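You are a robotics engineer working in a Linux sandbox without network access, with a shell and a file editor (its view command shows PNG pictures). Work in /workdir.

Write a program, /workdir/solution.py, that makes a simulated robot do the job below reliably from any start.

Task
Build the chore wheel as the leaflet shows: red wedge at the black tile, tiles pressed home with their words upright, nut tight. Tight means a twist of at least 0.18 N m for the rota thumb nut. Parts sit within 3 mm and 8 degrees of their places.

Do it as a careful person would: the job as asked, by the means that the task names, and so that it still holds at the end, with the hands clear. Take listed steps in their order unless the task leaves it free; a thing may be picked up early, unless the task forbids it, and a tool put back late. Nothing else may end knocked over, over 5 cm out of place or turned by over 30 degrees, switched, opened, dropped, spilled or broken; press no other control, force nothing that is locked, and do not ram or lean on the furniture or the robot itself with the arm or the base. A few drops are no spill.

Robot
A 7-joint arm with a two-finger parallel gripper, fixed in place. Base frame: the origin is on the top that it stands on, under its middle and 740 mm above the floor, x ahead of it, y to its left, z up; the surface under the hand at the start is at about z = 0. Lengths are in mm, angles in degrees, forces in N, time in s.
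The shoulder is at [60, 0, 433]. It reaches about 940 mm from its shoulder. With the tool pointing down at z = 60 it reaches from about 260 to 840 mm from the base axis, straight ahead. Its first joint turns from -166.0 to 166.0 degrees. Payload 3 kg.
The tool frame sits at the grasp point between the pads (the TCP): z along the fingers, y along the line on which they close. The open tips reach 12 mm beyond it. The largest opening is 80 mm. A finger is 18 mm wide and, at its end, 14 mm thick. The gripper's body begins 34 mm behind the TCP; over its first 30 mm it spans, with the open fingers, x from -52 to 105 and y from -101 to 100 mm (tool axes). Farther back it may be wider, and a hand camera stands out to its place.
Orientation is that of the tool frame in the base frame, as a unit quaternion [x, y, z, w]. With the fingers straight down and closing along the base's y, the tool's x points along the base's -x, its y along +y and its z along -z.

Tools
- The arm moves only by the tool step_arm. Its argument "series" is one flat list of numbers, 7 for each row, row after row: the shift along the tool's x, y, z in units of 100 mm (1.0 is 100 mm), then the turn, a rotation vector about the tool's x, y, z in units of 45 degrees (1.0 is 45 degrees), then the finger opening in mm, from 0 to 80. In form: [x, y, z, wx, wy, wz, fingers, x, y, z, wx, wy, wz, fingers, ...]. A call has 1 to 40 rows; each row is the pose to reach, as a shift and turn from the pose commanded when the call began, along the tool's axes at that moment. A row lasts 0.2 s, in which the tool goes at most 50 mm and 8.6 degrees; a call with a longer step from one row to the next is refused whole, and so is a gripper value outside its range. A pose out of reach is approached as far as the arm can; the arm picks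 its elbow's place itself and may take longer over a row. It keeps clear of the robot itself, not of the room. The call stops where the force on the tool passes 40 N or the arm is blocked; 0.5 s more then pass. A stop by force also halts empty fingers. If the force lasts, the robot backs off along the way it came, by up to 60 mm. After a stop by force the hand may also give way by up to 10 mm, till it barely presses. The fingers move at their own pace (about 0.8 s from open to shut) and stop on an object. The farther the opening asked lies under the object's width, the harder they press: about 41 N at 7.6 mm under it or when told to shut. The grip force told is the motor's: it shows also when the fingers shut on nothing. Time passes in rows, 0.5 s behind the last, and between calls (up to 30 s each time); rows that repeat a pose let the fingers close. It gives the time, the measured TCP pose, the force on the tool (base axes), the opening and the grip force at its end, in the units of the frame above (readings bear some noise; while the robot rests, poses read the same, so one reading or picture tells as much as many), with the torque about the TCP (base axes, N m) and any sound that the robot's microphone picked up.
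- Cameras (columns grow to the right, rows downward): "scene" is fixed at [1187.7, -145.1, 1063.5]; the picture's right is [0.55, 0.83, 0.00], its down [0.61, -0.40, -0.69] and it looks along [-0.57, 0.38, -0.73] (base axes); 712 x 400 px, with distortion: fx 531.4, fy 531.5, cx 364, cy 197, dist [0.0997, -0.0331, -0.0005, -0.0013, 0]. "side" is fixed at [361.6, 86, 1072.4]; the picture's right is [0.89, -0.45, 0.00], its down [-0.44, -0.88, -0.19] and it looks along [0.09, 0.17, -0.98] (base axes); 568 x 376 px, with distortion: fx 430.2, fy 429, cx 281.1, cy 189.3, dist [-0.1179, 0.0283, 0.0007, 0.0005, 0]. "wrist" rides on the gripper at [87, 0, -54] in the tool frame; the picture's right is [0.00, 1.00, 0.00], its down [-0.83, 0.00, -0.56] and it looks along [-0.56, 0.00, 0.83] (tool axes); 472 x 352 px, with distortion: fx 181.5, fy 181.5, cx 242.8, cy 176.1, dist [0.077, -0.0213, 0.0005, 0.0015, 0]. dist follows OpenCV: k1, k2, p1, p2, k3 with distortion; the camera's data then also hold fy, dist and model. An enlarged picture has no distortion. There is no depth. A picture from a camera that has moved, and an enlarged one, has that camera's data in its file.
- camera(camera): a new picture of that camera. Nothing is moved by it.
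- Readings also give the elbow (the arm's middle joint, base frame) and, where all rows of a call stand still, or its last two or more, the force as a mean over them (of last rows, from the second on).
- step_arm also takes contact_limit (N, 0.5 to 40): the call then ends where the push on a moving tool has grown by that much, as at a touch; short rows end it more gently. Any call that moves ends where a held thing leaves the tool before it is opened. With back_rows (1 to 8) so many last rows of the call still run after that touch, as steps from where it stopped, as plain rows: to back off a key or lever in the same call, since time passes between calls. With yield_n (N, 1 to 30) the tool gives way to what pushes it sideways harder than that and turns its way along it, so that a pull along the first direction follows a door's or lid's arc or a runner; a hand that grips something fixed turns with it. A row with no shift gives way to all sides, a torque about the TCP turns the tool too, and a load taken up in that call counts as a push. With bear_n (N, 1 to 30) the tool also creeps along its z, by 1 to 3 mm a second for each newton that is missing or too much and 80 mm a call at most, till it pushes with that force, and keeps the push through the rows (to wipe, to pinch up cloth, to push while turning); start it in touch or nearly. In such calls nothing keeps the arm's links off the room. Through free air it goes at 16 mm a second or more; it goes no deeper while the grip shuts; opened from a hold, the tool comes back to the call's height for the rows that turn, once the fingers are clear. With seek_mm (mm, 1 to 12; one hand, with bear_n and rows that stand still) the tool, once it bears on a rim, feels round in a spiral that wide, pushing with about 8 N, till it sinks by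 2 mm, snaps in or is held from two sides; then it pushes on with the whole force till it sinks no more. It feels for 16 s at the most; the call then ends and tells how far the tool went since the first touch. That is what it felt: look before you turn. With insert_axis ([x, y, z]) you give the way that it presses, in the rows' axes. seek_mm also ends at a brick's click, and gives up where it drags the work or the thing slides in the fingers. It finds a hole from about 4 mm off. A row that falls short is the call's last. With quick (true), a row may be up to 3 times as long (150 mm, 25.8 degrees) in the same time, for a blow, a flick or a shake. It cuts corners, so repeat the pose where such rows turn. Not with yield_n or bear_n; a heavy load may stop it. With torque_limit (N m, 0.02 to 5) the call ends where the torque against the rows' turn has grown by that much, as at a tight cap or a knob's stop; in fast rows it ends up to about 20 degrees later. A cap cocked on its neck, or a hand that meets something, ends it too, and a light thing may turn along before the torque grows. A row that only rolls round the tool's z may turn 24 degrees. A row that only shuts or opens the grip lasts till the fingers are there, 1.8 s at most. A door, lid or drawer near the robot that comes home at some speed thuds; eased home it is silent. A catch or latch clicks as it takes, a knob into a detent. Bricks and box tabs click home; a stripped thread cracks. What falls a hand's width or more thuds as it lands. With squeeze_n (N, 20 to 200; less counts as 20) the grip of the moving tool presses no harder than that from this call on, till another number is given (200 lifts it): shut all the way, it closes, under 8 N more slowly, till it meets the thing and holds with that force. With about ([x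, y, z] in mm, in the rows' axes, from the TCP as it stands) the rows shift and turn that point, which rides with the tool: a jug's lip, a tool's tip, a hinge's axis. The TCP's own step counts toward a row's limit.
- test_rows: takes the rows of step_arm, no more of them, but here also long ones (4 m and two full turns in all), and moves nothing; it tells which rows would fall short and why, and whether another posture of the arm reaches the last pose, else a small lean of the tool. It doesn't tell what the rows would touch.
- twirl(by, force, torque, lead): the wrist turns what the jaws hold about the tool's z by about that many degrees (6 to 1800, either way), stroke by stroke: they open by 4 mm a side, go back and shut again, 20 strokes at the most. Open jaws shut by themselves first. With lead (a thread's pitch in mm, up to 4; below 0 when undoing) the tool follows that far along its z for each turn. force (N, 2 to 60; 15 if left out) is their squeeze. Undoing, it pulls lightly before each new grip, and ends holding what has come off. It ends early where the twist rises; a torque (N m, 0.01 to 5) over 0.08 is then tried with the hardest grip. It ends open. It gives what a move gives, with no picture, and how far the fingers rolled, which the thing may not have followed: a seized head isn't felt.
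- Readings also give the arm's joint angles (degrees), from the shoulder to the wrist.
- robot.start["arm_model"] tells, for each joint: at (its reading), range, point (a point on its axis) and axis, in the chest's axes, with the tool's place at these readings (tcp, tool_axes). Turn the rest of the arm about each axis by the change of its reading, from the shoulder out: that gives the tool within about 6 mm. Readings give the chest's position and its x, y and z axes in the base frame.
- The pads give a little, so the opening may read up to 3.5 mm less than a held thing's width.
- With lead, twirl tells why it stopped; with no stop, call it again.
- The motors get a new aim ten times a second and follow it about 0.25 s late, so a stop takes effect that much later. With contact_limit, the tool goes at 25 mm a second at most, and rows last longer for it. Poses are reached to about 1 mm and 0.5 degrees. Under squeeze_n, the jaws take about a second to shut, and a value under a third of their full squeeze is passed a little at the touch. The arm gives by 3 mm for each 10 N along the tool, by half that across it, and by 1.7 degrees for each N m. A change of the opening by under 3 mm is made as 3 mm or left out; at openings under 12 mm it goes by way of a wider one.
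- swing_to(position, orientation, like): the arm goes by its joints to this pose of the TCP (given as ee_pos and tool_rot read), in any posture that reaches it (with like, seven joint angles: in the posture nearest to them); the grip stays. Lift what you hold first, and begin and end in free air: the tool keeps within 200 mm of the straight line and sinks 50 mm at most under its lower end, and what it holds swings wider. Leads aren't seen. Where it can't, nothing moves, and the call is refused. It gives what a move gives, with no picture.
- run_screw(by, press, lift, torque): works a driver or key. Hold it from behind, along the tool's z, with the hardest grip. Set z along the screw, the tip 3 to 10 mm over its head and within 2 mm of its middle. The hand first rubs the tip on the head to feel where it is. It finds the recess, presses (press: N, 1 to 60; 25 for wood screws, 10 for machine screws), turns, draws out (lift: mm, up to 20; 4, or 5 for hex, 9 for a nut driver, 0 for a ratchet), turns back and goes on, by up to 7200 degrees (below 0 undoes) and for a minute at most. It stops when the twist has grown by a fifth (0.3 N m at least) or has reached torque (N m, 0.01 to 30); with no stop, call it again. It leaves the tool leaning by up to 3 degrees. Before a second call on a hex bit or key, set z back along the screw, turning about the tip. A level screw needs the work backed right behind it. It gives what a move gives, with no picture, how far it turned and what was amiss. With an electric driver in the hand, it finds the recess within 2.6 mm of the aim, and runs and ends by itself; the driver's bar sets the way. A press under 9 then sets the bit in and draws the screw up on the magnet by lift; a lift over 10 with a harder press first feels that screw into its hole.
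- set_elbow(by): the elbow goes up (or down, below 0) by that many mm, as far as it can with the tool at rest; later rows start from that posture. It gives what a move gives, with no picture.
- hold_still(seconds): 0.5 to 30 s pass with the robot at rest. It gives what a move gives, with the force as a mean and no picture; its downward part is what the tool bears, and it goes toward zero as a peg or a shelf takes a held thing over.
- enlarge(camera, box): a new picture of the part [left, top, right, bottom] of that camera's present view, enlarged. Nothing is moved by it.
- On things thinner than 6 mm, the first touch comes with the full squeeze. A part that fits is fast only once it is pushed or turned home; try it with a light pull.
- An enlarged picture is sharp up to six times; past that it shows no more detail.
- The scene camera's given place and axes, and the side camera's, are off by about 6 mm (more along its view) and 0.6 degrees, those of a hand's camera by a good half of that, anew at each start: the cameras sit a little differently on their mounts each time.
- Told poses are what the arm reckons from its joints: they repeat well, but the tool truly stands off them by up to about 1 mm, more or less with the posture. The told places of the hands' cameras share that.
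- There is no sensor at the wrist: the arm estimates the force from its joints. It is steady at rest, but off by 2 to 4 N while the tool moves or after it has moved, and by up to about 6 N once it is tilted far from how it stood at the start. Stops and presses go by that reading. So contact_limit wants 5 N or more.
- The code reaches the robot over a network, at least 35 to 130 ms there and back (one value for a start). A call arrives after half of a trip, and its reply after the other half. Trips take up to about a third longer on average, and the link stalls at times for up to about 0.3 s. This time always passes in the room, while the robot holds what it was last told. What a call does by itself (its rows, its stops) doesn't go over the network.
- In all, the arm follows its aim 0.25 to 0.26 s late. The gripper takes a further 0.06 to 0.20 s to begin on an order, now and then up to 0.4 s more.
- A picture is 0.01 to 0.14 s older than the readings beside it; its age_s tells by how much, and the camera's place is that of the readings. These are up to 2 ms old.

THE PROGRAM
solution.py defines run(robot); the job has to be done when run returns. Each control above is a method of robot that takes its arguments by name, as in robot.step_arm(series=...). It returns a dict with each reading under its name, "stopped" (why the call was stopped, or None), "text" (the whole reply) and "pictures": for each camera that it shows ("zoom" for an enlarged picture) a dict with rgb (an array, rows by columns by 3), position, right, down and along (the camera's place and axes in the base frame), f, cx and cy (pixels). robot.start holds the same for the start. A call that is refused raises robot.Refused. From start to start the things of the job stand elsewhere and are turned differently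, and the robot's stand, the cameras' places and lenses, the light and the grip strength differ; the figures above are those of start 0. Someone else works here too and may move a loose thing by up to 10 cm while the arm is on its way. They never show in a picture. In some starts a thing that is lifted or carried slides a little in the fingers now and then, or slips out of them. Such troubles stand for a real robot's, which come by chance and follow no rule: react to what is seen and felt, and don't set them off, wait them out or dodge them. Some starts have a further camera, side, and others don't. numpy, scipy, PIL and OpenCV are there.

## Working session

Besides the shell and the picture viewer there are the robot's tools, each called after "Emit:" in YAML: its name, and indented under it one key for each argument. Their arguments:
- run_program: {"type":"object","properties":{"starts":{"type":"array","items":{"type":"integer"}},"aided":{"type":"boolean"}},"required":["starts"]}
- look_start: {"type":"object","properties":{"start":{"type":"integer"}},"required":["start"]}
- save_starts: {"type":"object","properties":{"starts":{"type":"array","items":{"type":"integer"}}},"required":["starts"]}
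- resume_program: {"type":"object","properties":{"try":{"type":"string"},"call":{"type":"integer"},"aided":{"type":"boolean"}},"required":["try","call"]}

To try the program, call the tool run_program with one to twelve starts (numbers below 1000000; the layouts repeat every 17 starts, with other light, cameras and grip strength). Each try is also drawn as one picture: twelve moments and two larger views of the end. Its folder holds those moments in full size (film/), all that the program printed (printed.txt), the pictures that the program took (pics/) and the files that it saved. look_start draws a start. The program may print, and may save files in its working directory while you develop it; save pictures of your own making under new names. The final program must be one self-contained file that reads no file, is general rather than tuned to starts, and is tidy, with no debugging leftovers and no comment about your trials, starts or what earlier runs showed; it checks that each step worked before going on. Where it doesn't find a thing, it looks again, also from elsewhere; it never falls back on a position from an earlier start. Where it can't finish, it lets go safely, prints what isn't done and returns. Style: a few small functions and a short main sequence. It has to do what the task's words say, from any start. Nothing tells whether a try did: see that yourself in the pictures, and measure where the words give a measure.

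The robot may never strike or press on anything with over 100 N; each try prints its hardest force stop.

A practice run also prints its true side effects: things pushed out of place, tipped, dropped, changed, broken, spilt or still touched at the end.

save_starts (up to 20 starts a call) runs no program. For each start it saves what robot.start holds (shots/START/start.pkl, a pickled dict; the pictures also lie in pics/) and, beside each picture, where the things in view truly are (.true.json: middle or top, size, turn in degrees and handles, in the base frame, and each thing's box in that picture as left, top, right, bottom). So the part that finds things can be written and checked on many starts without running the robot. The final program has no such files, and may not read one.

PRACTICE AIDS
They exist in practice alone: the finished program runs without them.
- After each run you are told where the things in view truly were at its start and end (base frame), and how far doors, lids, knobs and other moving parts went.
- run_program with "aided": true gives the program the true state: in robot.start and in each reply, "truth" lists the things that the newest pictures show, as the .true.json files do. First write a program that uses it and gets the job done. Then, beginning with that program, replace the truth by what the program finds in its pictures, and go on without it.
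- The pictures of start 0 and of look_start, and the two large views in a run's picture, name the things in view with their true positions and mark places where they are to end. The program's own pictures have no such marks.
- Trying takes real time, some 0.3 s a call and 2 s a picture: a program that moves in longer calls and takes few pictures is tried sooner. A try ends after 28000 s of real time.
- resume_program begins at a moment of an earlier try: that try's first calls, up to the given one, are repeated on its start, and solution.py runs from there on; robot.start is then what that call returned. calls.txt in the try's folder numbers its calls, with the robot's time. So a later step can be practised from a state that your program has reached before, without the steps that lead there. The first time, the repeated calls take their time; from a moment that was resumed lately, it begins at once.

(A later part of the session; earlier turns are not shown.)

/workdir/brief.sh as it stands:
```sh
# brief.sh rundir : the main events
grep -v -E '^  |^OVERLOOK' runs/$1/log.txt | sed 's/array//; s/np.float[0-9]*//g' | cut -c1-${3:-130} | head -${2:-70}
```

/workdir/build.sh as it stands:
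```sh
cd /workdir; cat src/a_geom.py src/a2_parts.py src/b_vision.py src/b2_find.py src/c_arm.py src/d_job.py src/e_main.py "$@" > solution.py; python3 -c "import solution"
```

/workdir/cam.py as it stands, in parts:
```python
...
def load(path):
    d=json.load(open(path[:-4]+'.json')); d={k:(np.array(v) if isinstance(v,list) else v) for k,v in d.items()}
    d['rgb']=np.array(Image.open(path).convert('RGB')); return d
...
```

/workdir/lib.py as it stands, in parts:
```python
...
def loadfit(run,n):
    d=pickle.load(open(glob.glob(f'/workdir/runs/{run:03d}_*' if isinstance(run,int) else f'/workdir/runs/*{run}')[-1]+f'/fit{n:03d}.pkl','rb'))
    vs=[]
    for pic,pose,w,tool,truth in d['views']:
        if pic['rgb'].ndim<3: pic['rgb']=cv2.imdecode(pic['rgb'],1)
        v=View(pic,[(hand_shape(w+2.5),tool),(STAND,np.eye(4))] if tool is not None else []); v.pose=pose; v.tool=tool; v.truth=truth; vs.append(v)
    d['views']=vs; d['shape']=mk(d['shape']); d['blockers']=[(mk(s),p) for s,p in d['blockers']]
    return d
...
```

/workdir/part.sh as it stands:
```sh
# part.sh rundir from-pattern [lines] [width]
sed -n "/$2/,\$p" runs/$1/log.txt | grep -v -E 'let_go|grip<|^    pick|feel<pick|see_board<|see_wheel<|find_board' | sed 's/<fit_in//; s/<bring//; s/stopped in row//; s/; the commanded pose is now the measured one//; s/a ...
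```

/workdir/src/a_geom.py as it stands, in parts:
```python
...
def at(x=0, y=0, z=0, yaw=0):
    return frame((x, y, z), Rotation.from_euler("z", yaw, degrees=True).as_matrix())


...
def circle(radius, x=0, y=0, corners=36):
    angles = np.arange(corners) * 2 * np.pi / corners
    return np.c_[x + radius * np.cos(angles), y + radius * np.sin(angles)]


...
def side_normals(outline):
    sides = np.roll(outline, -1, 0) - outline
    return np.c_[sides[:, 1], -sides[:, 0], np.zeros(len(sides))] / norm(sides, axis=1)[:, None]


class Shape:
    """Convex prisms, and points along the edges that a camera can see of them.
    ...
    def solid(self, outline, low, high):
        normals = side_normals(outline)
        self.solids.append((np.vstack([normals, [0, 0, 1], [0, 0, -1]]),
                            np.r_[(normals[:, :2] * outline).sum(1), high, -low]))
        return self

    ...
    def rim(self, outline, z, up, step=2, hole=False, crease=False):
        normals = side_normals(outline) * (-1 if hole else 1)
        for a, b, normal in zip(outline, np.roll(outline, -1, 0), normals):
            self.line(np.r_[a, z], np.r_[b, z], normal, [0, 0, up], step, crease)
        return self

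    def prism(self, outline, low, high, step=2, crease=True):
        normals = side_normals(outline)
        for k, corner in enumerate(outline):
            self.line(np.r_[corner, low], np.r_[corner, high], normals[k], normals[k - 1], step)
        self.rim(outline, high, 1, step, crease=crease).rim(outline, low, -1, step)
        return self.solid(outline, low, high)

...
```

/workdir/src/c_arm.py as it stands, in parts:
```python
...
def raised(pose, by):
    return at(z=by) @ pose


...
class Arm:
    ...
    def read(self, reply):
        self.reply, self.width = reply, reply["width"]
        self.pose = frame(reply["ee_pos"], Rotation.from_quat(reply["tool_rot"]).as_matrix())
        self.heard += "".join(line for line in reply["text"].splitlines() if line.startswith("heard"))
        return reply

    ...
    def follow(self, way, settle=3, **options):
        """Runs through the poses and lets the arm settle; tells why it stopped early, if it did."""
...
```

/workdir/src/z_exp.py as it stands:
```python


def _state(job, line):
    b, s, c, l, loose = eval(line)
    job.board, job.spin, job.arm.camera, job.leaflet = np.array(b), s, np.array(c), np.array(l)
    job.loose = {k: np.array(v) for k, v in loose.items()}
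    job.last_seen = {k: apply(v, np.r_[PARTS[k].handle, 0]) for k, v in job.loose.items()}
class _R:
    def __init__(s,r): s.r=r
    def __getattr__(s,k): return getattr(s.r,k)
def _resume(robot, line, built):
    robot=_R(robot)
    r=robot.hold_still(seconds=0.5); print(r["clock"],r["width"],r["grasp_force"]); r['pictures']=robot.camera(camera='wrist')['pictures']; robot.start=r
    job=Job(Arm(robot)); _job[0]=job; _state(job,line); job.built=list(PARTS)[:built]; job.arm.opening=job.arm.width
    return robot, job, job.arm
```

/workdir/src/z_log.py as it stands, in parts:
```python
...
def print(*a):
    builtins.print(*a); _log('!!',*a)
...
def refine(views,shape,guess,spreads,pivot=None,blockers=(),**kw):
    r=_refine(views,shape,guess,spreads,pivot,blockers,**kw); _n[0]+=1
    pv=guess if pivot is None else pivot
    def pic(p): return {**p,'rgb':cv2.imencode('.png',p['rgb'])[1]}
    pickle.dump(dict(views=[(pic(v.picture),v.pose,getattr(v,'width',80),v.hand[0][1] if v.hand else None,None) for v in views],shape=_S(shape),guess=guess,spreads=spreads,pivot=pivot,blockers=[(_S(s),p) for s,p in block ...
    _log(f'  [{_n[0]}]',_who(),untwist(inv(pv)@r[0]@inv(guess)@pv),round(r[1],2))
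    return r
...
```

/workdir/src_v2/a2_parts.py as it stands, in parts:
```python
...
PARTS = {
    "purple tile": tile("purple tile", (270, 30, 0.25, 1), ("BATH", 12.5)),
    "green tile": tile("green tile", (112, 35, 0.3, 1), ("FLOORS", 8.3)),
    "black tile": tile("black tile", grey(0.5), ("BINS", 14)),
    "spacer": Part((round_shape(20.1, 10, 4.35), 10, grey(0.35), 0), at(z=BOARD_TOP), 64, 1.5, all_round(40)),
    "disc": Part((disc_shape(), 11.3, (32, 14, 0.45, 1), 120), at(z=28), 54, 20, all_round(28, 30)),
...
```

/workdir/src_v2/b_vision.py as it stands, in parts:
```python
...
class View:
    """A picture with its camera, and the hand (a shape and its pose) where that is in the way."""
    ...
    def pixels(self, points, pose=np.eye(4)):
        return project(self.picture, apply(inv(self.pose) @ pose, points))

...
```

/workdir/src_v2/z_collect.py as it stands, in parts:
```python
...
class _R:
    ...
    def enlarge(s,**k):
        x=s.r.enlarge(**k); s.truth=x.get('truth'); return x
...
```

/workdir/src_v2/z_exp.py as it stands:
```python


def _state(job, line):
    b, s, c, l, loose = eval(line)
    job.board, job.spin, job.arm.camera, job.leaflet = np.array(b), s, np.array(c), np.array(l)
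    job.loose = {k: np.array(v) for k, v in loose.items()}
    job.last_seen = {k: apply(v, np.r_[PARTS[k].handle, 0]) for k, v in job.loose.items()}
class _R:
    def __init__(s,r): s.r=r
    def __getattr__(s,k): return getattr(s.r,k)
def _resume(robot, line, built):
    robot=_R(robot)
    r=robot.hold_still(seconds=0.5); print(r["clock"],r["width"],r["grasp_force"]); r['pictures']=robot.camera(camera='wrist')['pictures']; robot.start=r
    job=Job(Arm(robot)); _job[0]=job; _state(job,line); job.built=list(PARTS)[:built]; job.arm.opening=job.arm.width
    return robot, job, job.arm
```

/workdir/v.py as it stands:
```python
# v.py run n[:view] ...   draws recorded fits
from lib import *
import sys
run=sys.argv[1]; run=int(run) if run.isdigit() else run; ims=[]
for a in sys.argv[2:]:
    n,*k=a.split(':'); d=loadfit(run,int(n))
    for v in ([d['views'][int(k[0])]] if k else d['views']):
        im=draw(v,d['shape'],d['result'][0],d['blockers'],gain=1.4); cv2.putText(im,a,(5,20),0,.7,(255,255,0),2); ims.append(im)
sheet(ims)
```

```bash
cd /workdir && python3 - <<'E'
import json,glob
f=sorted(glob.glob('shots/*/pics/*scene*.true.json'))[0]
for t in json.load(open(f)) if isinstance(json.load(open(f)),list) else json.load(open(f))['things']:
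    if 'nut' in t['name'] or 'cap' in t['name'] or 'disc' in t['name'] or 'wedge' in t['name']: print({k:v for k,v in t.items() if k!='box'})
E
python3 v.py 034_start59 135:1 138 139 144:1; sed -n '/GRASP cap/,/NOT SEATED yel/p' runs/034_start58/log.txt | grep -E 'GRASP|SEEN|sink|insert|see_held|see_wheel|\] pick' | sed 's/<fit_in//; s/<bring//; s/stopped in row//; s/array//; s/np.float[0-9]*//g; s/ j \[[^]]*\]//' | cut -c1-200
```

```text
{'name': 'rota disc', 'centre': [105.0, 365.0, 23.0], 'size': [140.0, 140.0, 38.0], 'yaw': 0.0, 'tilt': 0, 'foot_top_z': [4.0, 42.0]}
{'name': 'hub cap', 'centre': [37.0, 238.0, 17.0], 'size': [43.0, 43.0, 26.0], 'yaw': 180.0, 'tilt': 0, 'foot_top_z': [4.0, 30.0]}
{'name': 'red room wedge', 'centre': [629.0, 241.0, 17.0], 'size': [112.0, 50.0, 26.0], 'yaw': -4.0, 'tilt': 0, 'foot_top_z': [4.0, 30.0]}
{'name': 'yellow room wedge', 'centre': [640.0, 403.0, 17.0], 'size': [112.0, 50.0, 26.0], 'yaw': -4.0, 'tilt': 0, 'foot_top_z': [4.0, 30.0]}
{'name': 'blue room wedge', 'centre': [635.0, 322.0, 17.0], 'size': [112.0, 50.0, 26.0], 'yaw': -4.0, 'tilt': 0, 'foot_top_z': [4.0, 30.0]}
{'name': 'rota thumb nut', 'centre': [105.0, 238.0, 12.0], 'size': [30.0, 30.0, 16.0], 'yaw': 180.0, 'tilt': 0, 'foot_top_z': [4.0, 20.0]}
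GRASP cap yaw 90 lean 33 43 [240.85  91.99  35.1   89.76] t 367.9
SEEN cap (([ 51.63, 240.87,   4.7 ]), (-0.6), (0.0), (1.0))
  [111] pick [ 0.02 -0.02 -0.68 -0.03 -0.01 -0.03] 0.97
  [113] see_wheel<see_board [-0.19 -0.38  0.45  0.01  0.04 -0.16] 0.82
  [114] see_held [ 0.11  0.04 -0.12 -0.11 -0.02 -0.19] 0.89
  [115] see_held [ 0.15  0.03 -0.15 -0.11 -0.02 -0.23] 0.9
  [117] see_wheel<see_board<see_seat [-0.3  -0.3   0.73  0.06  0.07  0.03] 0.78
    feel<sink [  0.4    0.04  11.4    0.24  -0.03 -59.95] F [-2.1, 0.1, -0.4] w 42.4 t 398.4  13: touch
    feel<sink [  0.29  -0.16  10.     0.24  -0.03 -59.95] F [-1.1, -1.2, -3.3] w 42.4 t 399.8  4: touch
    feel<sink [  0.51   0.23   9.1    0.24  -0.03 -59.95] F [-1.1, 0.5, 0.1] w 42.4 t 401.3  5: touch
    feel<sink [  0.11  -0.38   2.3    0.24  -0.03 -59.95] F [-0.4, 0.3, 0.9] w 42.4 t 403.7  9: touch
    feel<sink [  0.11  -0.38   2.4    0.24  -0.03 -59.95] F [-0.7, 0.2, 0.8] w 42.4 t 405.1  4: touch
  [118] see_held<insert [ 0.21  0.05 -0.08  0.17 -0.16  0.27] 0.87
  [119] see_held<insert [ 0.26  0.07 -0.1   0.04 -0.21  0.6 ] 0.87
    insert [ -0.13  -0.6   -3.12  -0.36  -0.11 -60.48] F [-1.8, 3.4, 5.1] w 42.4 t 422.4 the tool went since the first touch: [0.0, 0.1, -5.3]
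    feel<sink [ -0.13  -0.6   -3.12  -0.36  -0.11 -60.48] F [-1.7, 3.3, 5.1] w 42.4 t 423.1 
  [120] see_held<insert [ 1.96  0.57 -0.36  0.15 -0.45 -0.16] 0.58
  [121] see_held<insert [ 4.17 -0.1  -1.73 -0.01 -0.63 -0.56] 0.86
  [123] see_wheel<see_board<see_seat [-0.3  -0.05 -0.27 -0.1   0.07 -1.65] 0.42
  [126] see_wheel<see_board<see_seat [-0.27 -0.06 -0.19 -0.08  0.05 -0.01] 0.52
  [130] see_wheel<see_board<see_seat [-0.32 -0.07 -0.23 -0.07  0.05 -0.04] 0.52
  [133] see_wheel<see_board<see_seat [ 0.16 -0.07  0.28 -0.06  0.01  0.07] 0.52
GRASP cap yaw 45 lean 0 43 [432.23  40.18  74.27  45.58] t 457.7
SEEN cap (([389.76, 278.35,  46.12]), (-0.5), (0.1), (1.0))
  [142] pick<take_off [ 0.09  0.08 -0.1   0.07 -0.03 -0.04] 0.75
  [144] see_wheel<see_board<see_seat [-0.81 -0.04 -0.1   0.02 -0.08 -0.15] 0.51
  [147] see_wheel<see_board<see_seat [ 0.22 -0.26  0.33 -0.01  0.15  0.21] 0.58
GRASP cap yaw 60 lean 0 43 [446.11  59.27  45.67  59.88] t 676.2
SEEN cap (([288.17, 383.92,  17.07]), (-1.6), (0.0), (1.0))
  [225] pick [-0.03 -0.43  0.91  0.05 -0.05 -0.01] 0.82
  [227] see_wheel<see_board [ 0.11 -0.09 -0.01  0.11  0.03 -0.01] 0.81
  [228] see_held [ 0.07  0.17 -0.1  -0.07  0.09 -0.09] 0.89
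  [229] see_held [ 0.09  0.19 -0.11 -0.08  0.09 -1.3 ] 0.89
  [231] see_wheel<see_board<see_seat [-0.06 -0.14  0.17  0.3   0.01 -0.04] 0.8
    feel<sink [ 0.73 -0.12 10.46  0.26 -0.27 29.93] F [-2.1, 0.2, 2.8] w 41.9 t 703.0  14: touch
    feel<sink [ 0.73 -0.12 10.26  0.26 -0.27 29.93] F [-2.3, 1.5, 1.7] w 41.9 t 704.3  3: touch
  [232] see_held<insert [-0.03  0.01 -0.03  0.07 -0.46  0.02] 0.89
  [233] see_held<insert [-0.03  0.   -0.02  0.05 -0.52  0.18] 0.9
    insert [ 0.27 -1.57  0.58  0.98 -0.26 29.74] F [-0.5, -2.5, 1.4] w 41.1 t 711.8 the tool went since the first touch: [-0.5, -1.8, -9.9] |  2: it sank and bears again, or is held from two sides; th
    feel<sink [ 0.35 -1.45  0.18  0.98 -0.26 29.74] F [-2.3, -0.7, 1.6] w 41.1 t 713.1  3: touch
  [234] see_held<insert [-0.48  0.05 -0.37  0.13 -0.18  0.12] 0.86
  [235] see_held<insert [-0.52  0.02 -0.35  0.12 -0.21  2.09] 0.85
  [237] see_wheel<see_board<see_seat [-0.21  0.52  0.09  0.27 -0.02  0.44] 0.63
  [240] see_wheel<see_board<see_seat [-0.23  0.43  0.25  0.26 -0.03 -0.01] 0.82
  [245] see_wheel<see_board<see_seat [-0.19  0.53  0.36  0.3  -0.03 -0.07] 0.8
  [247] see_wheel<see_board<see_seat [-0.49  0.18  0.6   0.3   0.02 -0.52] 0.8
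GRASP nut yaw 75 lean 40 30 [248.93  76.13  21.97  75.29] t 735.2
SEEN nut (([119.88, 241.93,   4.7 ]), (0.3), (0.0), (1.0))
  [249] pick [ 0.09 -0.18 -1.59 -0.02 -0.01 -0.13] 0.76
GRASP nut yaw 120 lean 0 30 [543.29  37.86  34.52  46.01] t 764.9
SEEN nut (([488.5 , 333.74,  17.88]), (-72.9), (0.1), (1.0))
  [251] pick<screw_on [-0.19  0.13 -0.41 -0.02 -0.04  0.05] 0.76
  [253] see_wheel<see_board [-0.55  0.07  0.37  0.07 -0.04 -0.01] 0.76
  [254] see_held<screw_on [-0.53  0.43  0.31  0.17  0.2   0.  ] 0.78
  [255] see_held<screw_on [-1.01  0.44  0.69  0.09 -0.1  -0.66] 0.8
  [257] see_wheel<see_board<see_seat [-0.5   0.03  0.28  0.09 -0.06  0.01] 0.75
    feel<sink [ -0.6   -0.01   9.38   0.34   0.01 -74.8 ] F [-4.0, 0.3, 3.8] w 29.4 t 786.7  6: touch
    feel<sink [ -0.7   -0.01   9.38   0.34   0.01 -74.8 ] F [-2.7, 0.8, 0.5] w 29.4 t 788.0  3: touch
  [259] see_wheel<see_board<see_seat [-0.27 -0.28  0.62  0.07 -0.18 -0.27] 0.7
  [262] see_wheel<see_board<see_seat [-0.25 -0.29  0.51  0.05 -0.05  0.02] 0.7
  [264] see_wheel<see_board<see_seat [-0.27 -0.25  0.51  0.12 -0.17 -0.01] 0.7
```

View /tmp/m.jpg

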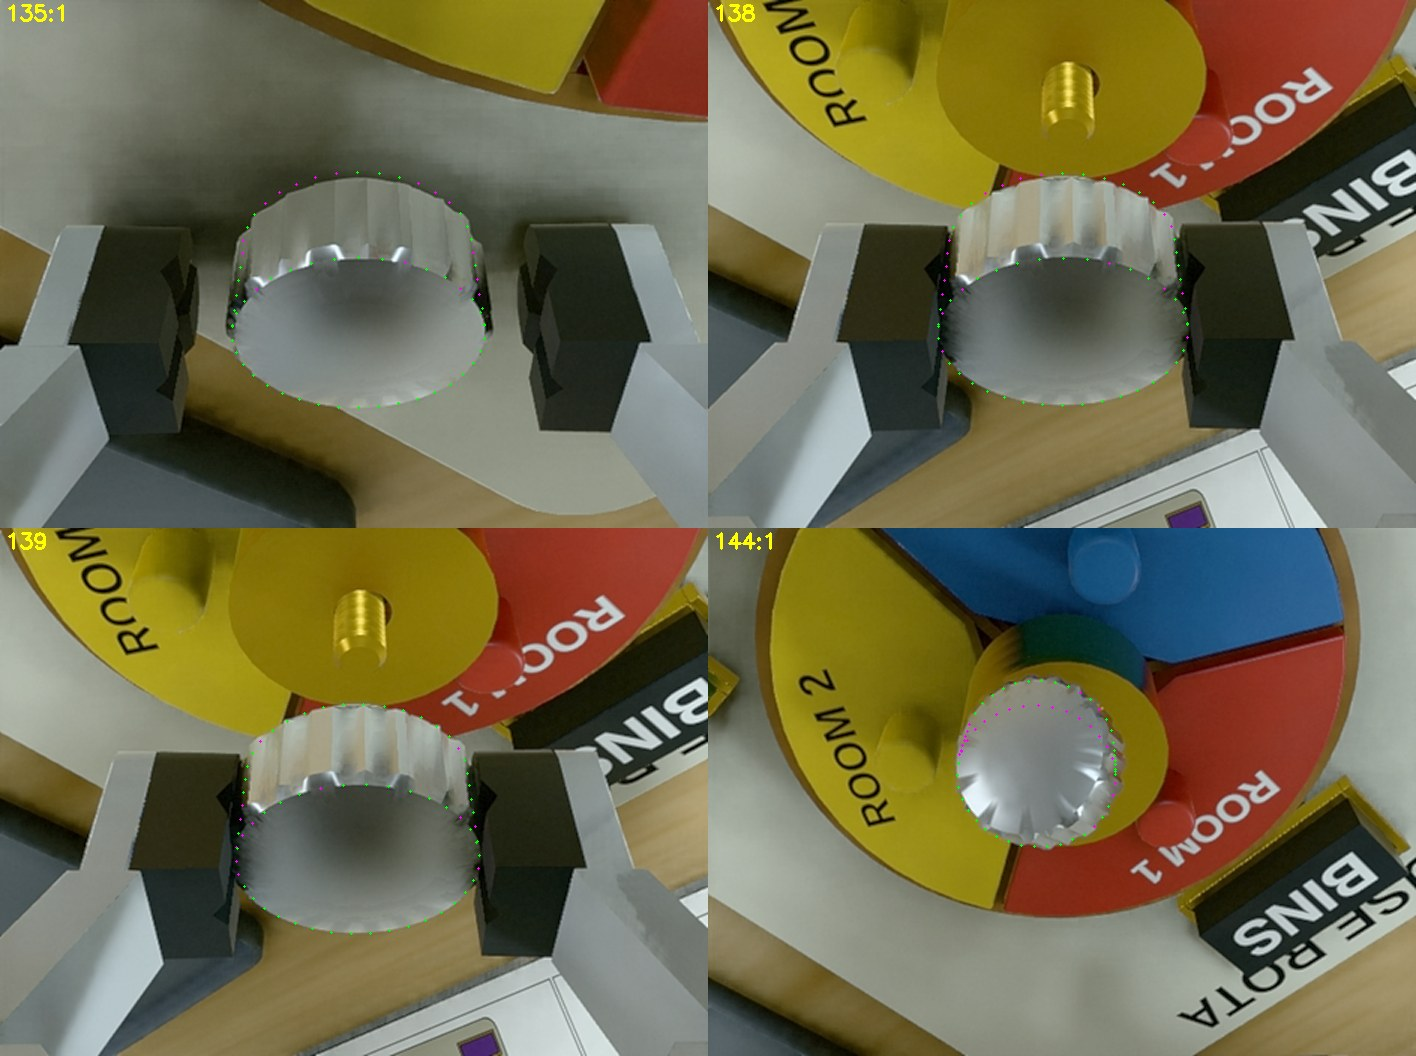

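```bash
cd /workdir && awk '$2>396 && $2<425' runs/034_start58/calls.txt; python3 - <<'E'
line=open('/workdir/runs/034_start58/state.txt').read().split('\n')[7][6:]
open('/workdir/src/z_e1.py','w').write('''
import builtins
LINE=%r
def show(robot,arm,pic=False):
    r=robot.enlarge(camera='wrist',box=[110,60,370,290])
    t={t['name']:t for t in r['truth']}
    builtins.print(arm.reply['clock'],arm.pose[:3,3],arm.reply['force'],arm.width,[(*map(int,t[k]['centre']),int(t[k]['yaw']),t[k]['tilt']) for k in ('yellow room wedge','hub cap','rota disc') if k in t])
def run(robot):
    robot,job,arm=_resume(robot,LINE,8)
    _job[0]=None; arm.opening=0
    show(robot,arm)
    robot.enlarge(camera='scene',box=[int(v) for v in np.r_[(p:=View(robot.camera(camera='scene')['pictures']['scene']).pixels(arm.pose[None,:3,3])[0])-[60,34],p+[60,34]]])
    for k in range(9):
        arm.follow([raised(arm.aim,-1)],settle=0); show(robot,arm)
    robot.enlarge(camera='scene',box=[int(v) for v in np.r_[p-[60,34],p+[60,34]]])
'''%line)
E
sh build.sh src/z_log.py src/z_exp.py src/z_e1.py
```

```text
267 398.4 s step_arm
268 399.8 s step_arm
269 401.3 s step_arm
270 403.7 s step_arm
271 405.1 s step_arm
272 405.1 s enlarge
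273 422.4 s step_arm
274 423.1 s step_arm
275 423.2 s enlarge
276 424.8 s step_armTraceback (most recent call last):
  File "<string>", line 1, in <module>
    import solution
  File "/workdir/solution.py", line 1325
    robot.enlarge(camera='scene',box=[int(v) for v in np.r_[(p:=View(robot.camera(camera='scene')['pictures']['scene']).pixels(arm.pose[None,:3,3])[0])-[60,34],p+[60,34]]])
                                                             ^^^^^^^^^^^^^^^^^^^^^^^^^^^^^^^^^^^^^^^^^^^^^^^^^^^^^^^^^^^^^^^^^^^^^^^^^^^^^^^^^^^^^^^^^
SyntaxError: assignment expression cannot be used in a comprehension iterable expression
```

```bash
cd /workdir && python3 - <<'E'
s=open('src/z_e1.py').read().split('\n')
k=[i for i,l in enumerate(s) if ':=' in l][0]
s[k]="    p=View(robot.camera(camera='scene')['pictures']['scene']).pixels(arm.pose[None,:3,3])[0]\n    robot.enlarge(camera='scene',box=[int(v) for v in np.r_[p-[60,34],p+[60,34]]])"
open('src/z_e1.py','w').write('\n'.join(s))
E
sh build.sh src/z_log.py src/z_exp.py src/z_e1.py
```

```text
(no output)
```

Emit:
resume_program:
  try: "034_start58"
  call: 272
  aided: true

```text
start 58: the program ran to its end; ended at 414 s after 24 calls; force stops 0; side effects: rota hub cap is still touched; picture: runs/035_start58/film.png
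truly, at the start (base frame, mm): rota board middle [392.0, 300.0, 41.0], turned 1.0 degrees; nylon spacer middle [188.0, 241.0, 9.0], turned -180.0 degrees; rota disc middle [120.0, 368.0, 23.0], turned 0.0 degrees; hub cap middle [52.0, 240.0, 17.0], turned -180.0 degrees; red room wedge middle [626.0, 239.0, 17.0], turned 0.0 degrees; yellow room wedge middle [626.0, 401.0, 17.0], turned 0.0 degrees; blue room wedge middle [626.0, 320.0, 17.0], turned 0.0 degrees; rota thumb nut middle [120.0, 241.0, 12.0], turned -180.0 degrees; black bins tile middle [736.0, 234.0, 13.0], turned 90.0 degrees; green floors tile middle [736.0, 406.0, 13.0], turned 90.0 degrees; purple bath tile middle [736.0, 320.0, 13.0], turned 90.0 degrees; chore wheel leaflet middle [421.0, 580.0, 133.0], turned -2.0 degrees; grey piece tray middle [666.0, 320.0, 6.0], turned 0.0 degrees; blue network plug middle [718.0, 496.0, 7.0], turned -157.0 degrees
truly, at the end (base frame, mm): rota board middle [392.0, 300.0, 41.0], turned 1.0 degrees; nylon spacer middle [392.0, 281.0, 23.0], turned 107.0 degrees; rota disc middle [392.0, 280.0, 47.0], turned 2.0 degrees; hub cap middle [392.0, 280.0, 60.0], turned 124.0 degrees; red room wedge middle [390.0, 320.0, 46.0], turned 2.0 degrees; yellow room wedge middle [428.0, 262.0, 46.0], turned -118.0 degrees; blue room wedge middle [359.0, 258.0, 46.0], turned 122.0 degrees; rota thumb nut middle [120.0, 241.0, 12.0], turned -180.0 degrees; black bins tile middle [390.0, 377.0, 27.0], turned 1.0 degrees; green floors tile middle [488.0, 213.0, 27.0], turned 1.0 degrees; purple bath tile middle [300.0, 208.0, 27.0], turned 2.0 degrees; grey piece tray middle [666.0, 320.0, 6.0], turned 0.0 degrees; grey disc tray middle [120.0, 323.0, 6.0], turned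 0.0 degrees; chore wheel leaflet middle [421.0, 580.0, 133.0], turned -2.0 degrees; blue network plug middle [718.0, 496.0, 7.0], turned -157.0 degrees; blue network plug middle [758.0, 496.0, 7.0], turned 29.0 degrees
406.1 42.4 39.3
406.1 [392.8 279.8  78.5] [1.3, 2.1, -0.7] 42.4 [(428, 262, 46, -118, 0), (392, 279, 60, 123, 0), (392, 280, 47, 2, 0)]
407.2 [392.8 279.8  78.5] [0.4, 1.7, 2.7] 42.4 [(428, 262, 46, -118, 0), (392, 279, 60, 123, 0), (392, 280, 47, 2, 0)]
408.0 [392.8 279.8  78.4] [-0.5, 1.0, 6.4] 42.4 [(428, 262, 46, -118, 0), (392, 279, 60, 123, 0), (392, 280, 47, 2, 0)]
408.8 [392.8 279.8  78.4] [-1.3, 0.5, 8.8] 42.4 [(428, 262, 46, -118, 0), (392, 279, 60, 123, 0), (392, 280, 47, 2, 0)]
409.6 [392.8 279.8  78.4] [-1.5, 0.6, 9.5] 42.4 [(428, 262, 46, -118, 0), (392, 279, 60, 123, 0), (392, 280, 47, 2, 0)]
410.4 [392.8 279.8  78.4] [-2.5, -0.2, 12.9] 42.4 [(428, 262, 46, -118, 0), (392, 279, 60, 123, 0), (392, 280, 47, 2, 0)]
411.2 [392.8 279.8  78.4] [-3.4, -0.8, 16.3] 42.4 [(428, 262, 46, -118, 0), (392, 279, 60, 123, 0), (392, 280, 47, 2, 0)]
412.1 [392.8 279.8  78.3] [-4.2, -1.5, 19.5] 42.4 [(428, 262, 46, -118, 0), (392, 279, 60, 123, 0), (392, 280, 47, 2, 0)]
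412.9 [392.7 279.9  77.5] [-5.3, -1.4, 21.2] 42.4 [(428, 262, 46, -118, 0), (392, 280, 60, 124, 1), (392, 280, 47, 2, 0)]
413.7 [392.8 280.2  76.9] [-5.4, -1.3, 20.4] 42.4 [(428, 262, 46, -118, 0), (392, 280, 60, 124, 1), (392, 280, 47, 2, 0)]
```

```bash
cd /workdir && ls runs/035_start58/pics | grep -v json | tr '\n' ' '; python3 - <<'E'
import cv2,glob,numpy as np
f=sorted(glob.glob('/workdir/runs/035_start58/pics/*zoom*.png'))
ims=[cv2.resize(cv2.imread(x),(700,500)) for x in (f[-2],f[-1])]
cv2.imwrite('/tmp/m.jpg',np.hstack(ims))
E
```

```text
309_zoom.png 311_wrist.png 312_zoom.png 313_scene.png 314_zoom.png 316_zoom.png 318_zoom.png 320_zoom.png 322_zoom.png 324_zoom.png 326_zoom.png 328_zoom.png 330_zoom.png 332_zoom.png 333_zoom.png 
```

View /tmp/m.jpg

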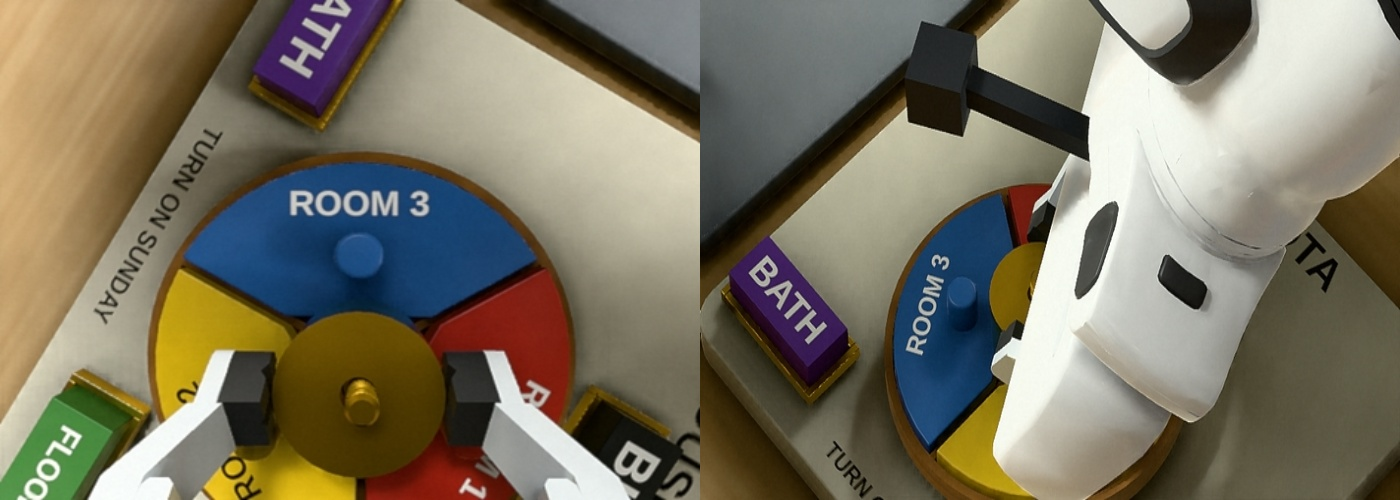

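```bash
cd /workdir && python3 - <<'E'
s=open('src/z_e1.py').read()
i=s.index('    p=View(')
s=s[:i]+'''    arm.follow([raised(arm.aim,-7)],settle=0); show(robot,arm)
    for k in range(9):
        arm.follow([raised(arm.aim,-1.2)],settle=0); show(robot,arm)
'''
s=s.replace("'hub cap','rota disc'","'red room wedge','hub cap'")
open('src/z_e1.py','w').write(s)
E
sh build.sh src/z_log.py src/z_exp.py src/z_e1.py; python3 v.py 034_start58 119 121
```

```text
(no output)
```

View /tmp/m.jpg

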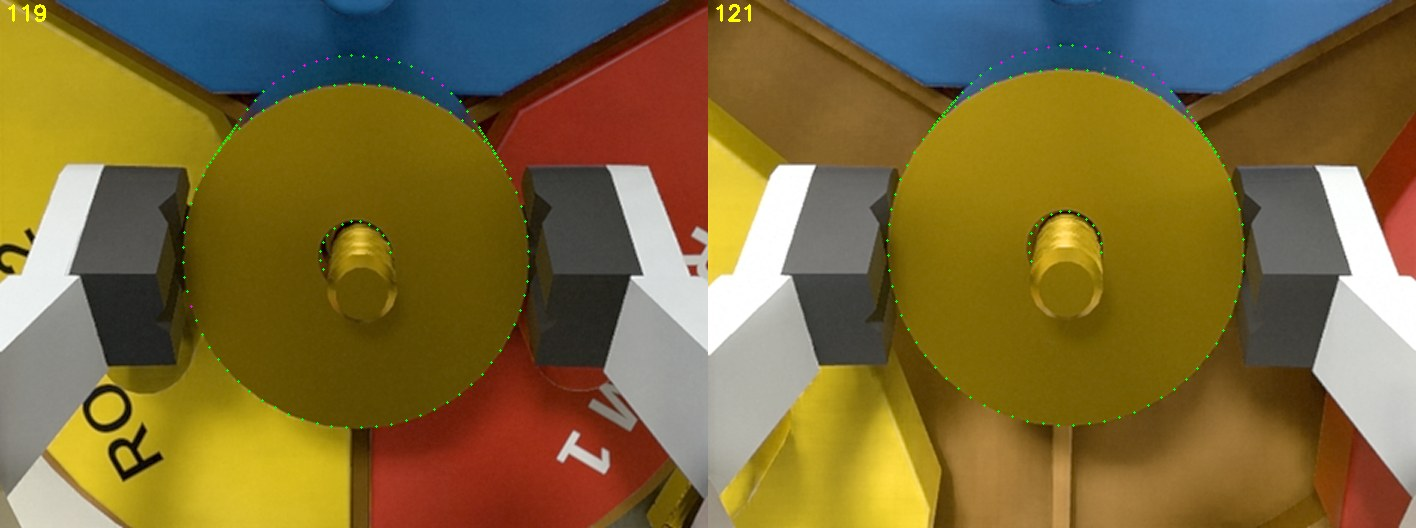

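Emit:
resume_program:
  try: "034_start58"
  call: 272
  aided: true

```text
start 58: the program ran to its end; ended at 415 s after 23 calls; force stops 0; side effects: rota hub cap is still touched; picture: runs/036_start58/film.png
truly, at the start (base frame, mm): rota board middle [392.0, 300.0, 41.0], turned 1.0 degrees; nylon spacer middle [188.0, 241.0, 9.0], turned -180.0 degrees; rota disc middle [120.0, 368.0, 23.0], turned 0.0 degrees; hub cap middle [52.0, 240.0, 17.0], turned -180.0 degrees; red room wedge middle [626.0, 239.0, 17.0], turned 0.0 degrees; yellow room wedge middle [626.0, 401.0, 17.0], turned 0.0 degrees; blue room wedge middle [626.0, 320.0, 17.0], turned 0.0 degrees; rota thumb nut middle [120.0, 241.0, 12.0], turned -180.0 degrees; black bins tile middle [736.0, 234.0, 13.0], turned 90.0 degrees; green floors tile middle [736.0, 406.0, 13.0], turned 90.0 degrees; purple bath tile middle [736.0, 320.0, 13.0], turned 90.0 degrees; chore wheel leaflet middle [421.0, 580.0, 133.0], turned -2.0 degrees; grey piece tray middle [666.0, 320.0, 6.0], turned 0.0 degrees; blue network plug middle [718.0, 496.0, 7.0], turned -157.0 degrees
truly, at the end (base frame, mm): rota board middle [392.0, 300.0, 41.0], turned 1.0 degrees; rota disc middle [392.0, 280.0, 47.0], turned 3.0 degrees; hub cap middle [393.0, 280.0, 60.0], turned 125.0 degrees; red room wedge middle [390.0, 320.0, 46.0], turned 2.0 degrees; yellow room wedge middle [428.0, 262.0, 46.0], turned -118.0 degrees; blue room wedge middle [359.0, 258.0, 46.0], turned 122.0 degrees; rota thumb nut middle [120.0, 241.0, 12.0], turned -180.0 degrees; black bins tile middle [390.0, 377.0, 27.0], turned 1.0 degrees; green floors tile middle [488.0, 213.0, 27.0], turned 1.0 degrees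; purple bath tile middle [300.0, 208.0, 27.0], turned 2.0 degrees; grey piece tray middle [666.0, 320.0, 6.0], turned 0.0 degrees; grey disc tray middle [120.0, 323.0, 6.0], turned 0.0 degrees; chore wheel leaflet middle [421.0, 580.0, 133.0], turned -2.0 degrees; blue network plug middle [718.0, 496.0, 7.0], turned -157.0 degrees; blue network plug middle [758.0, 496.0, 7.0], turned 29.0 degrees; yellow network plug middle [782.0, 496.0, 7.0], turned -96.0 degrees
406.1 42.4 38.7
406.1 [392.7 279.8  78.5] [1.3, 2.1, -0.7] 42.4 [(428, 262, 46, -118, 0), (390, 320, 46, 2, 0), (392, 279, 60, 123, 0)]
407.0 [392.7 279.9  77.6] [-4.6, -1.7, 20.5] 42.4 [(428, 262, 46, -118, 0), (390, 320, 46, 2, 0), (392, 280, 60, 124, 1)]
407.9 [392.9 280.   76.9] [-5.6, -1.9, 20.0] 42.4 [(428, 262, 46, -118, 0), (390, 320, 46, 2, 0), (392, 280, 60, 124, 1)]
408.7 [393.1 280.2  76. ] [-6.0, -2.6, 19.9] 42.4 [(428, 262, 46, -118, 0), (390, 320, 46, 2, 0), (392, 280, 60, 124, 1)]
409.5 [393.4 280.4  74.7] [-5.2, -2.0, 20.6] 42.4 [(428, 262, 46, -118, 0), (390, 320, 46, 2, 0), (392, 280, 60, 124, 2)]
410.3 [393.5 280.5  74. ] [-4.5, -0.8, 23.0] 42.4 [(428, 262, 46, -118, 0), (390, 320, 46, 2, 0), (393, 280, 60, 124, 2)]
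411.1 [393.6 280.6  73.9] [-5.2, -1.4, 24.4] 42.4 [(428, 262, 46, -118, 0), (390, 320, 46, 2, 0), (393, 280, 60, 124, 2)]
412.0 [393.7 280.7  72.8] [-4.4, 1.4, 21.9] 42.9 [(428, 262, 46, -118, 0), (390, 320, 46, 2, 0), (393, 280, 60, 124, 2)]
412.8 [393.9 280.6  71.3] [-5.5, -0.3, 27.0] 42.4 [(428, 262, 46, -118, 0), (390, 320, 46, 2, 0), (393, 280, 60, 125, 3)]
413.6 [394.  280.7  71.1] [-6.0, -0.9, 28.1] 42.4 [(428, 262, 46, -118, 0), (390, 320, 46, 2, 0), (393, 280, 60, 125, 3)]
414.4 [394.3 281.   70.8] [-6.7, -1.1, 31.0] 42.4 [(428, 262, 46, -118, 0), (390, 320, 46, 2, 0), (393, 280, 60, 125, 4)]
```

```bash
cd /workdir && sed -n 1,60p lib.py | grep -A14 'def loadfit'; cat > t50.py <<'E'
from lib import *
import re,os,itertools
from multiprocessing import Pool
cases=[]
for d in sorted(os.listdir('runs')):
    f=f'runs/{d}/log.txt' if os.path.exists(f'runs/{d}/log.txt') else f'runs/{d}/printed.txt'
    if not os.path.exists(f) or d[:3] not in ('029','033','034'): continue
    L=open(f).read().split('\n'); name=None
    for k,l in enumerate(L):
        if l.startswith('GRASP'): name=l.split(' yaw')[0][6:]; lean=int(l.split('lean ')[1].split()[0])
        m=re.match(r'  \[(\d+)\] pick',l)
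        if m and name=='nut':
            h=[int(re.match(r'  \[(\d+)',x).group(1)) for x in L[k:k+25] if 'see_held<screw_on' in x]
            if h and lean==0: cases.append((d,int(m.group(1)),h[0]))
data=[(loadfit(d,a),loadfit(d,b)) for d,a,b in cases]
def model(rt,rs,rl,zl):
    s=Shape().rim(circle(rt),16,1,2,crease=True).rim(circle(rl),zl,-1,2)
    o=circle(rs); n=side_normals(o)
    for k,c in enumerate(o): s.line(np.r_[c,5],np.r_[c,15],n[k],n[k-1],2)
    return s.solid(circle(min(rt,rl)),zl,16)
def ev(p):
    s=model(*p) if p else PARTS['nut'].shape; out=[]
    for a,b in data:
        zb=b['blockers'][0][1][2,3]; g=a['result'][0].copy(); lev=zb+18 if g[2,3]>10 else 4
        g=at(g[0,3],g[1,3],lev)
        p0,s0=refine(a['views'],s,g,[1,1,0.05,0.05,0.05,1]); p1,s1=refine(a['views'],s,g,[1,1,2,0.05,0.05,1])
        tool=b['pivot']; held=inv(a['views'][1].hand[0][1])@p0 if a['views'][1].hand else None
        p2,s2=refine(b['views'],s,tool@held,7*np.array([0.25,0.1,0.3,0.15,0.5,0.5]),tool,b['blockers'])
        out.append([s0,p1[2,3]-lev,s2,*((inv(tool)@p2)[:3,3]-held[:3,3]),*held[:2,3]])
    o=np.array(out); return p,o.mean(0).round(2),o.std(0).round(2),o
if __name__=='__main__':
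    print(len(cases))
    ps=[None]+[(rt,rs,rl,zl) for rt in (13.8,14.1,14.4) for rs in (14.6,) for rl in (13.8,14.2,14.6) for zl in (4,5)]
    with Pool(os.cpu_count()) as P:
        for p,m,s,o in P.map(ev,ps): print(p,m,s[[1,3,5]])
E
sh build.sh; nproc; time python3 t50.py
```

```text
def loadfit(run,n):
    d=pickle.load(open(glob.glob(f'/workdir/runs/{run:03d}_*' if isinstance(run,int) else f'/workdir/runs/*{run}')[-1]+f'/fit{n:03d}.pkl','rb'))
    vs=[]
    for pic,pose,w,tool,truth in d['views']:
        if pic['rgb'].ndim<3: pic['rgb']=cv2.imdecode(pic['rgb'],1)
        v=View(pic,[(hand_shape(w+2.5),tool),(STAND,np.eye(4))] if tool is not None else []); v.pose=pose; v.tool=tool; v.truth=truth; vs.append(v)
    d['views']=vs; d['shape']=mk(d['shape']); d['blockers']=[(mk(s),p) for s,p in d['blockers']]
    return d
def draw(v,shape,pose,blockers=(),size=(708,528),gain=1):
    im=cv2.resize(v.rgb,size,interpolation=cv2.INTER_CUBIC); k=np.array(size)/v.rgb.shape[1::-1]
    if gain!=1: im=(255*(im/255.)**(1/gain)).astype(np.uint8)
    pts,ac=v.outline(shape,pose,blockers)
    if len(pts):
        px=v.pixels(pts,pose); m,o=v.edges_across(px,ac,6); q=(m*np.exp(-.5*(o/1.5)**2)).max(1)
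        for u,qq in zip(px,q): cv2.circle(im,tuple(np.round((u+.5)*k-.5).astype(int).tolist()),1,(0,255,0) if qq>.4 else (255,0,255),-1)
2
0/workdir/t50.py:30: RuntimeWarning: Mean of empty slice.
  o=np.array(out); return p,o.mean(0).round(2),o.std(0).round(2),o
numpy/_core/_methods.py:144: RuntimeWarning: invalid value encountered in scalar divide
  ret = ret.dtype.type(ret / rcount)
numpy/_core/_methods.py:222: RuntimeWarning: Degrees of freedom <= 0 for slice
  ret = _var(a, axis=axis, dtype=dtype, out=out, ddof=ddof,
numpy/_core/_methods.py:180: RuntimeWarning: invalid value encountered in divide
  arrmean = um.true_divide(arrmean, div, out=arrmean,
numpy/_core/_methods.py:214: RuntimeWarning: invalid value encountered in scalar divide
  ret = ret.dtype.type(ret / rcount)
/workdir/t50.py:30: RuntimeWarning: Mean of empty slice.
  o=np.array(out); return p,o.mean(0).round(2),o.std(0).round(2),o
numpy/_core/_methods.py:144: RuntimeWarning: invalid value encountered in scalar divide
  ret = ret.dtype.type(ret / rcount)
numpy/_core/_methods.py:222: RuntimeWarning: Degrees of freedom <= 0 for slice
  ret = _var(a, axis=axis, dtype=dtype, out=out, ddof=ddof,
numpy/_core/_methods.py:180: RuntimeWarning: invalid value encountered in divide
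  arrmean = um.true_divide(arrmean, div, out=arrmean,
numpy/_core/_methods.py:214: RuntimeWarning: invalid value encountered in scalar divide
  ret = ret.dtype.type(ret / rcount)
Traceback (most recent call last):
  File "/workdir/t50.py", line 35, in <module>
    for p,m,s,o in P.map(ev,ps): print(p,m,s[[1,3,5]])
                                           ~^^^^^^^^^
IndexError: invalid index to scalar variable.

real	0m0.425s
user	0m0.610s
sys	0m0.044s
```

```bash
cd /workdir && head -8 lib.py; grep -n -E 'GRASP nut|\] pick|see_held<screw' runs/034_start59/log.txt | tail -8 | cut -c1-80
```

```text
import numpy as np, pickle, glob, time, cv2
from PIL import Image
np.set_printoptions(precision=2,suppress=True,linewidth=200)
for f in ['a_geom','a2_parts','b_vision']+[g[4:-3] for g in sorted(glob.glob('src/b2_*.py'))]+['c_arm']: exec(compile(open(f'/workdir/src/{f}.py').read(),f,'exec'))
def mk(s):
    o=Shape(); o.solids,o.edges=s
    if o.edges.shape[1]<14: o.edges=np.c_[o.edges,0*o.edges[:,0]]
    return o
278:  [133] pick [-0.87 -0.25 -1.57 -0.   -0.01 -0.14] 0.73
285:GRASP nut yaw 135 lean 0 30 [508.89  43.64  34.01  47.3 ] t 462.7
290:  [135] pick<screw_on [-0.06 -0.14  0.23 -0.04 -0.03  0.12] 0.77
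452:GRASP nut yaw 30 lean 0 30 [482.5   54.14  48.18  28.21] t 911.0
493:GRASP nut yaw 45 lean 0 30 [482.17  54.09  53.65  50.03] t 948.4
531:GRASP nut yaw 150 lean 0 30 [464.55  56.96  48.2  150.71] t 970.3
595:GRASP nut yaw 60 lean 0 30 [463.31  57.23  53.37  57.79] t 1009.9
662:GRASP nut yaw -150 lean 20 30 [480.97  53.69  47.1  212.08] t 1049.5
```

```bash
cd /workdir && sed -i "s/'see_held<screw_on' in x/'see_held<bring<screw_on' in x/" t50.py && time python3 t50.py 2>&1 | tail -22
```

```text
11
None [ 0.68 -1.03  0.79 -2.24 -0.01  1.63  0.78  0.25] [0.2  0.81 0.36]
(13.8, 14.6, 13.8, 4) [ 0.68  0.07  0.77 -0.19  0.06  0.03  1.19  0.22] [0.23 0.33 0.24]
(13.8, 14.6, 13.8, 5) [ 0.66  0.31  0.83  1.56  0.06 -1.1   1.64  0.25] [0.29 0.38 0.29]
(13.8, 14.6, 14.2, 4) [ 0.66 -0.11  0.73 -0.47  0.18  0.27  1.    0.15] [0.24 1.27 0.72]
(13.8, 14.6, 14.2, 5) [ 0.69  0.02  0.82  0.81  0.09 -0.6   1.39  0.2 ] [0.24 0.3  0.23]
(13.8, 14.6, 14.6, 4) [ 0.62 -0.38  0.7  -0.06  0.2   0.12  0.82  0.11] [0.38 1.68 0.94]
(13.8, 14.6, 14.6, 5) [ 0.68 -0.14  0.79 -0.09  0.13 -0.    1.12  0.2 ] [0.23 0.3  0.23]
(14.1, 14.6, 13.8, 4) [ 0.73 -0.32  0.81 -0.18  0.06  0.16  1.09  0.22] [0.21 0.43 0.24]
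(14.1, 14.6, 13.8, 5) [ 0.7  -0.07  0.82  1.47  0.09 -0.88  1.57  0.21] [0.23 0.27 0.19]
(14.1, 14.6, 14.2, 4) [ 0.71 -0.46  0.77 -1.01  0.06  0.65  0.99  0.24] [0.22 0.84 0.46]
(14.1, 14.6, 14.2, 5) [ 0.74 -0.31  0.84  0.73  0.09 -0.4   1.31  0.2 ] [0.2  0.34 0.23]
(14.1, 14.6, 14.6, 4) [ 0.68 -0.64  0.73 -0.81  0.07  0.59  0.88  0.21] [0.21 1.5  0.82]
(14.1, 14.6, 14.6, 5) [ 0.74 -0.47  0.83  0.04  0.11  0.05  1.06  0.19] [0.22 0.5  0.27]
(14.4, 14.6, 13.8, 4) [ 0.72 -0.66  0.82 -0.33  0.08  0.42  1.03  0.21] [0.17 0.54 0.34]
(14.4, 14.6, 13.8, 5) [ 0.69 -0.42  0.8   1.3   0.14 -0.71  1.64  0.14] [0.25 0.25 0.25]
(14.4, 14.6, 14.2, 4) [ 0.71 -0.79  0.8  -1.25  0.09  1.04  0.75  0.19] [0.2  0.57 0.36]
(14.4, 14.6, 14.2, 5) [ 0.72 -0.61  0.83  0.74  0.1  -0.29  1.34  0.18] [0.19 0.23 0.16]
(14.4, 14.6, 14.6, 4) [ 0.68 -0.97  0.77 -1.78  0.05  1.34  0.73  0.23] [0.2  1.45 0.72]
(14.4, 14.6, 14.6, 5) [ 0.73 -0.79  0.83  0.02  0.11  0.24  0.96  0.17] [0.2  0.52 0.29]
real	0m20.198s
user	0m39.558s
sys	0m0.215s
```

```bash
cd /workdir && cat >> t50.py <<'E'
E
python3 - <<'E'
s=open('/workdir/t50.py').read()
s=s.replace("def ev(p):","""def model(rt,rs,lo,hi):
    return Shape().rim(circle(rt),16,1,crease=True).solid(circle(rt),lo,16).prism(circle(rs),lo,hi,crease=False)
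def ev(p):""")
import re
s=re.sub(r"ps=\[None\].*","ps=[(rt,rs,5,hi) for rt in (13.9,14.05) for rs in (14.4,14.55) for hi in (14.5,15.3)]",s)
open('/workdir/t50.py','w').write(s)
E
python3 t50.py; sed -n '/GRASP cap/,/fingers missed/p' runs/034_start56/log.txt | cut -c1-150 | head -12; grep -n -B6 -m1 'fell short' runs/034_start52/log.txt | cut -c1-170 | sed 's/stops so far.*//'; grep -E 'GRASP nut' runs/034_start52/log.txt | tail -3;  grep -E 'SEEN nut' runs/034_start52/log.txt | tail -1
```

```text
11
(13.9, 14.4, 5, 14.5) [ 0.68 -0.15  0.81  0.7   0.12 -0.44  1.21  0.19] [0.23 0.44 0.32]
(13.9, 14.4, 5, 15.3) [ 0.69  0.01  0.81  0.9   0.1  -0.58  1.07  0.21] [0.23 0.34 0.26]
(13.9, 14.55, 5, 14.5) [ 0.68 -0.24  0.8   0.37  0.13 -0.2   1.06  0.21] [0.23 0.33 0.25]
(13.9, 14.55, 5, 15.3) [ 0.71 -0.1   0.82  0.47  0.11 -0.29  0.98  0.19] [0.22 0.26 0.19]
(14.05, 14.4, 5, 14.5) [ 0.72 -0.34  0.83  0.63  0.11 -0.33  1.17  0.22] [0.22 0.68 0.41]
(14.05, 14.4, 5, 15.3) [ 0.71 -0.21  0.81  0.89  0.13 -0.5   1.07  0.17] [0.21 0.7  0.42]
(14.05, 14.55, 5, 14.5) [ 0.72 -0.4   0.81  0.15  0.13 -0.02  1.07  0.18] [0.22 0.44 0.28]
(14.05, 14.55, 5, 15.3) [ 0.73 -0.26  0.81  0.35  0.08 -0.21  1.    0.21] [0.22 0.4  0.24]
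GRASP cap yaw 90 lean 47 43 [239.17  95.53  34.62  87.85] t 404.6
  [115] recognise<pick [ 0.02  0.74  0.29 -0.03 -0.    0.  ] 0.94
SEEN cap (array([ 36.99, 238.75,   4.15]), np.float64(-2.1), np.float64(0.1), np.float32(1.0))
    feel<pick [ 37.3 237.9  34.8] F [-0.2, 1.8, -0.6] w 54.0 j [161, 28, 50, -16] t 417.0 
    pick [ 37.3 238.1  35. ] F [-0.4, 2.1, -0.8] w 54.0 j [161, 28, 50, -16] t 418.2 
  [116] pick [ 0.01 -0.    0.06 -0.03 -0.   -0.06] 0.58
    grip<pick [ 37.3 238.1  35. ] F [-0.3, 1.9, -0.7] w 0.0 j [161, 28, 50, -16] t 419.9 
!! cap - the fingers missed it
GRASP cap yaw 90 lean 33 43 [282.86  87.57  34.09  89.85] t 463.9
  [143] recognise<pick [ 0.49 -0.01  0.58  0.   -0.01  0.43] 0.95
SEEN cap (array([ 72.5 , 282.6 ,   3.58]), np.float64(0.3), np.float64(0.0), np.float32(1.0))
    feel<pick [ 72.6 282.9  34.4] F [-0.3, 0.7, 0.5] w 54.0 j [-21, 30, 36, -23] t 473.4 
591-NOT SEEN nut [271.22 160.35   3.  ]
592-  [293] recognise<survey<find [-0.63  1.19  0.08  0.02 -0.    0.04] 0.55
593-SEEN nut (array([270.59, 170.55,  18.08]), np.float64(0.0), np.float64(0.0), np.float32(1.0))
594-GRASP nut yaw 15 lean 0 30 [270.98  39.    34.08  15.04] t 805.4
595-    go<travel [271.3 170.7 160.5] F [0.7, 0.4, 1.3] w 79.7 j [121, 53, 6, -13] t 816.7 out of reach, approached as far as the arm can: row 39 (row 39: joint 4 at its 
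596-    go<travel [271.1 170.7 150.1] F [1.2, 0.0, 1.4] w 79.7 j [138, 68, 7, -25] t 818.1 
597:!! nut - the arm fell short
GRASP nut yaw 15 lean 0 30 [270.98  39.    34.08  15.04] t 851.1
GRASP nut yaw 15 lean 0 30 [270.98  39.    34.08  15.04] t 873.0
GRASP nut yaw 15 lean 0 30 [270.98  39.    34.08  15.04] t 894.6
SEEN nut (array([270.59, 170.55,  18.08]), np.float64(0.0), np.float64(0.0), np.float32(1.0))
```

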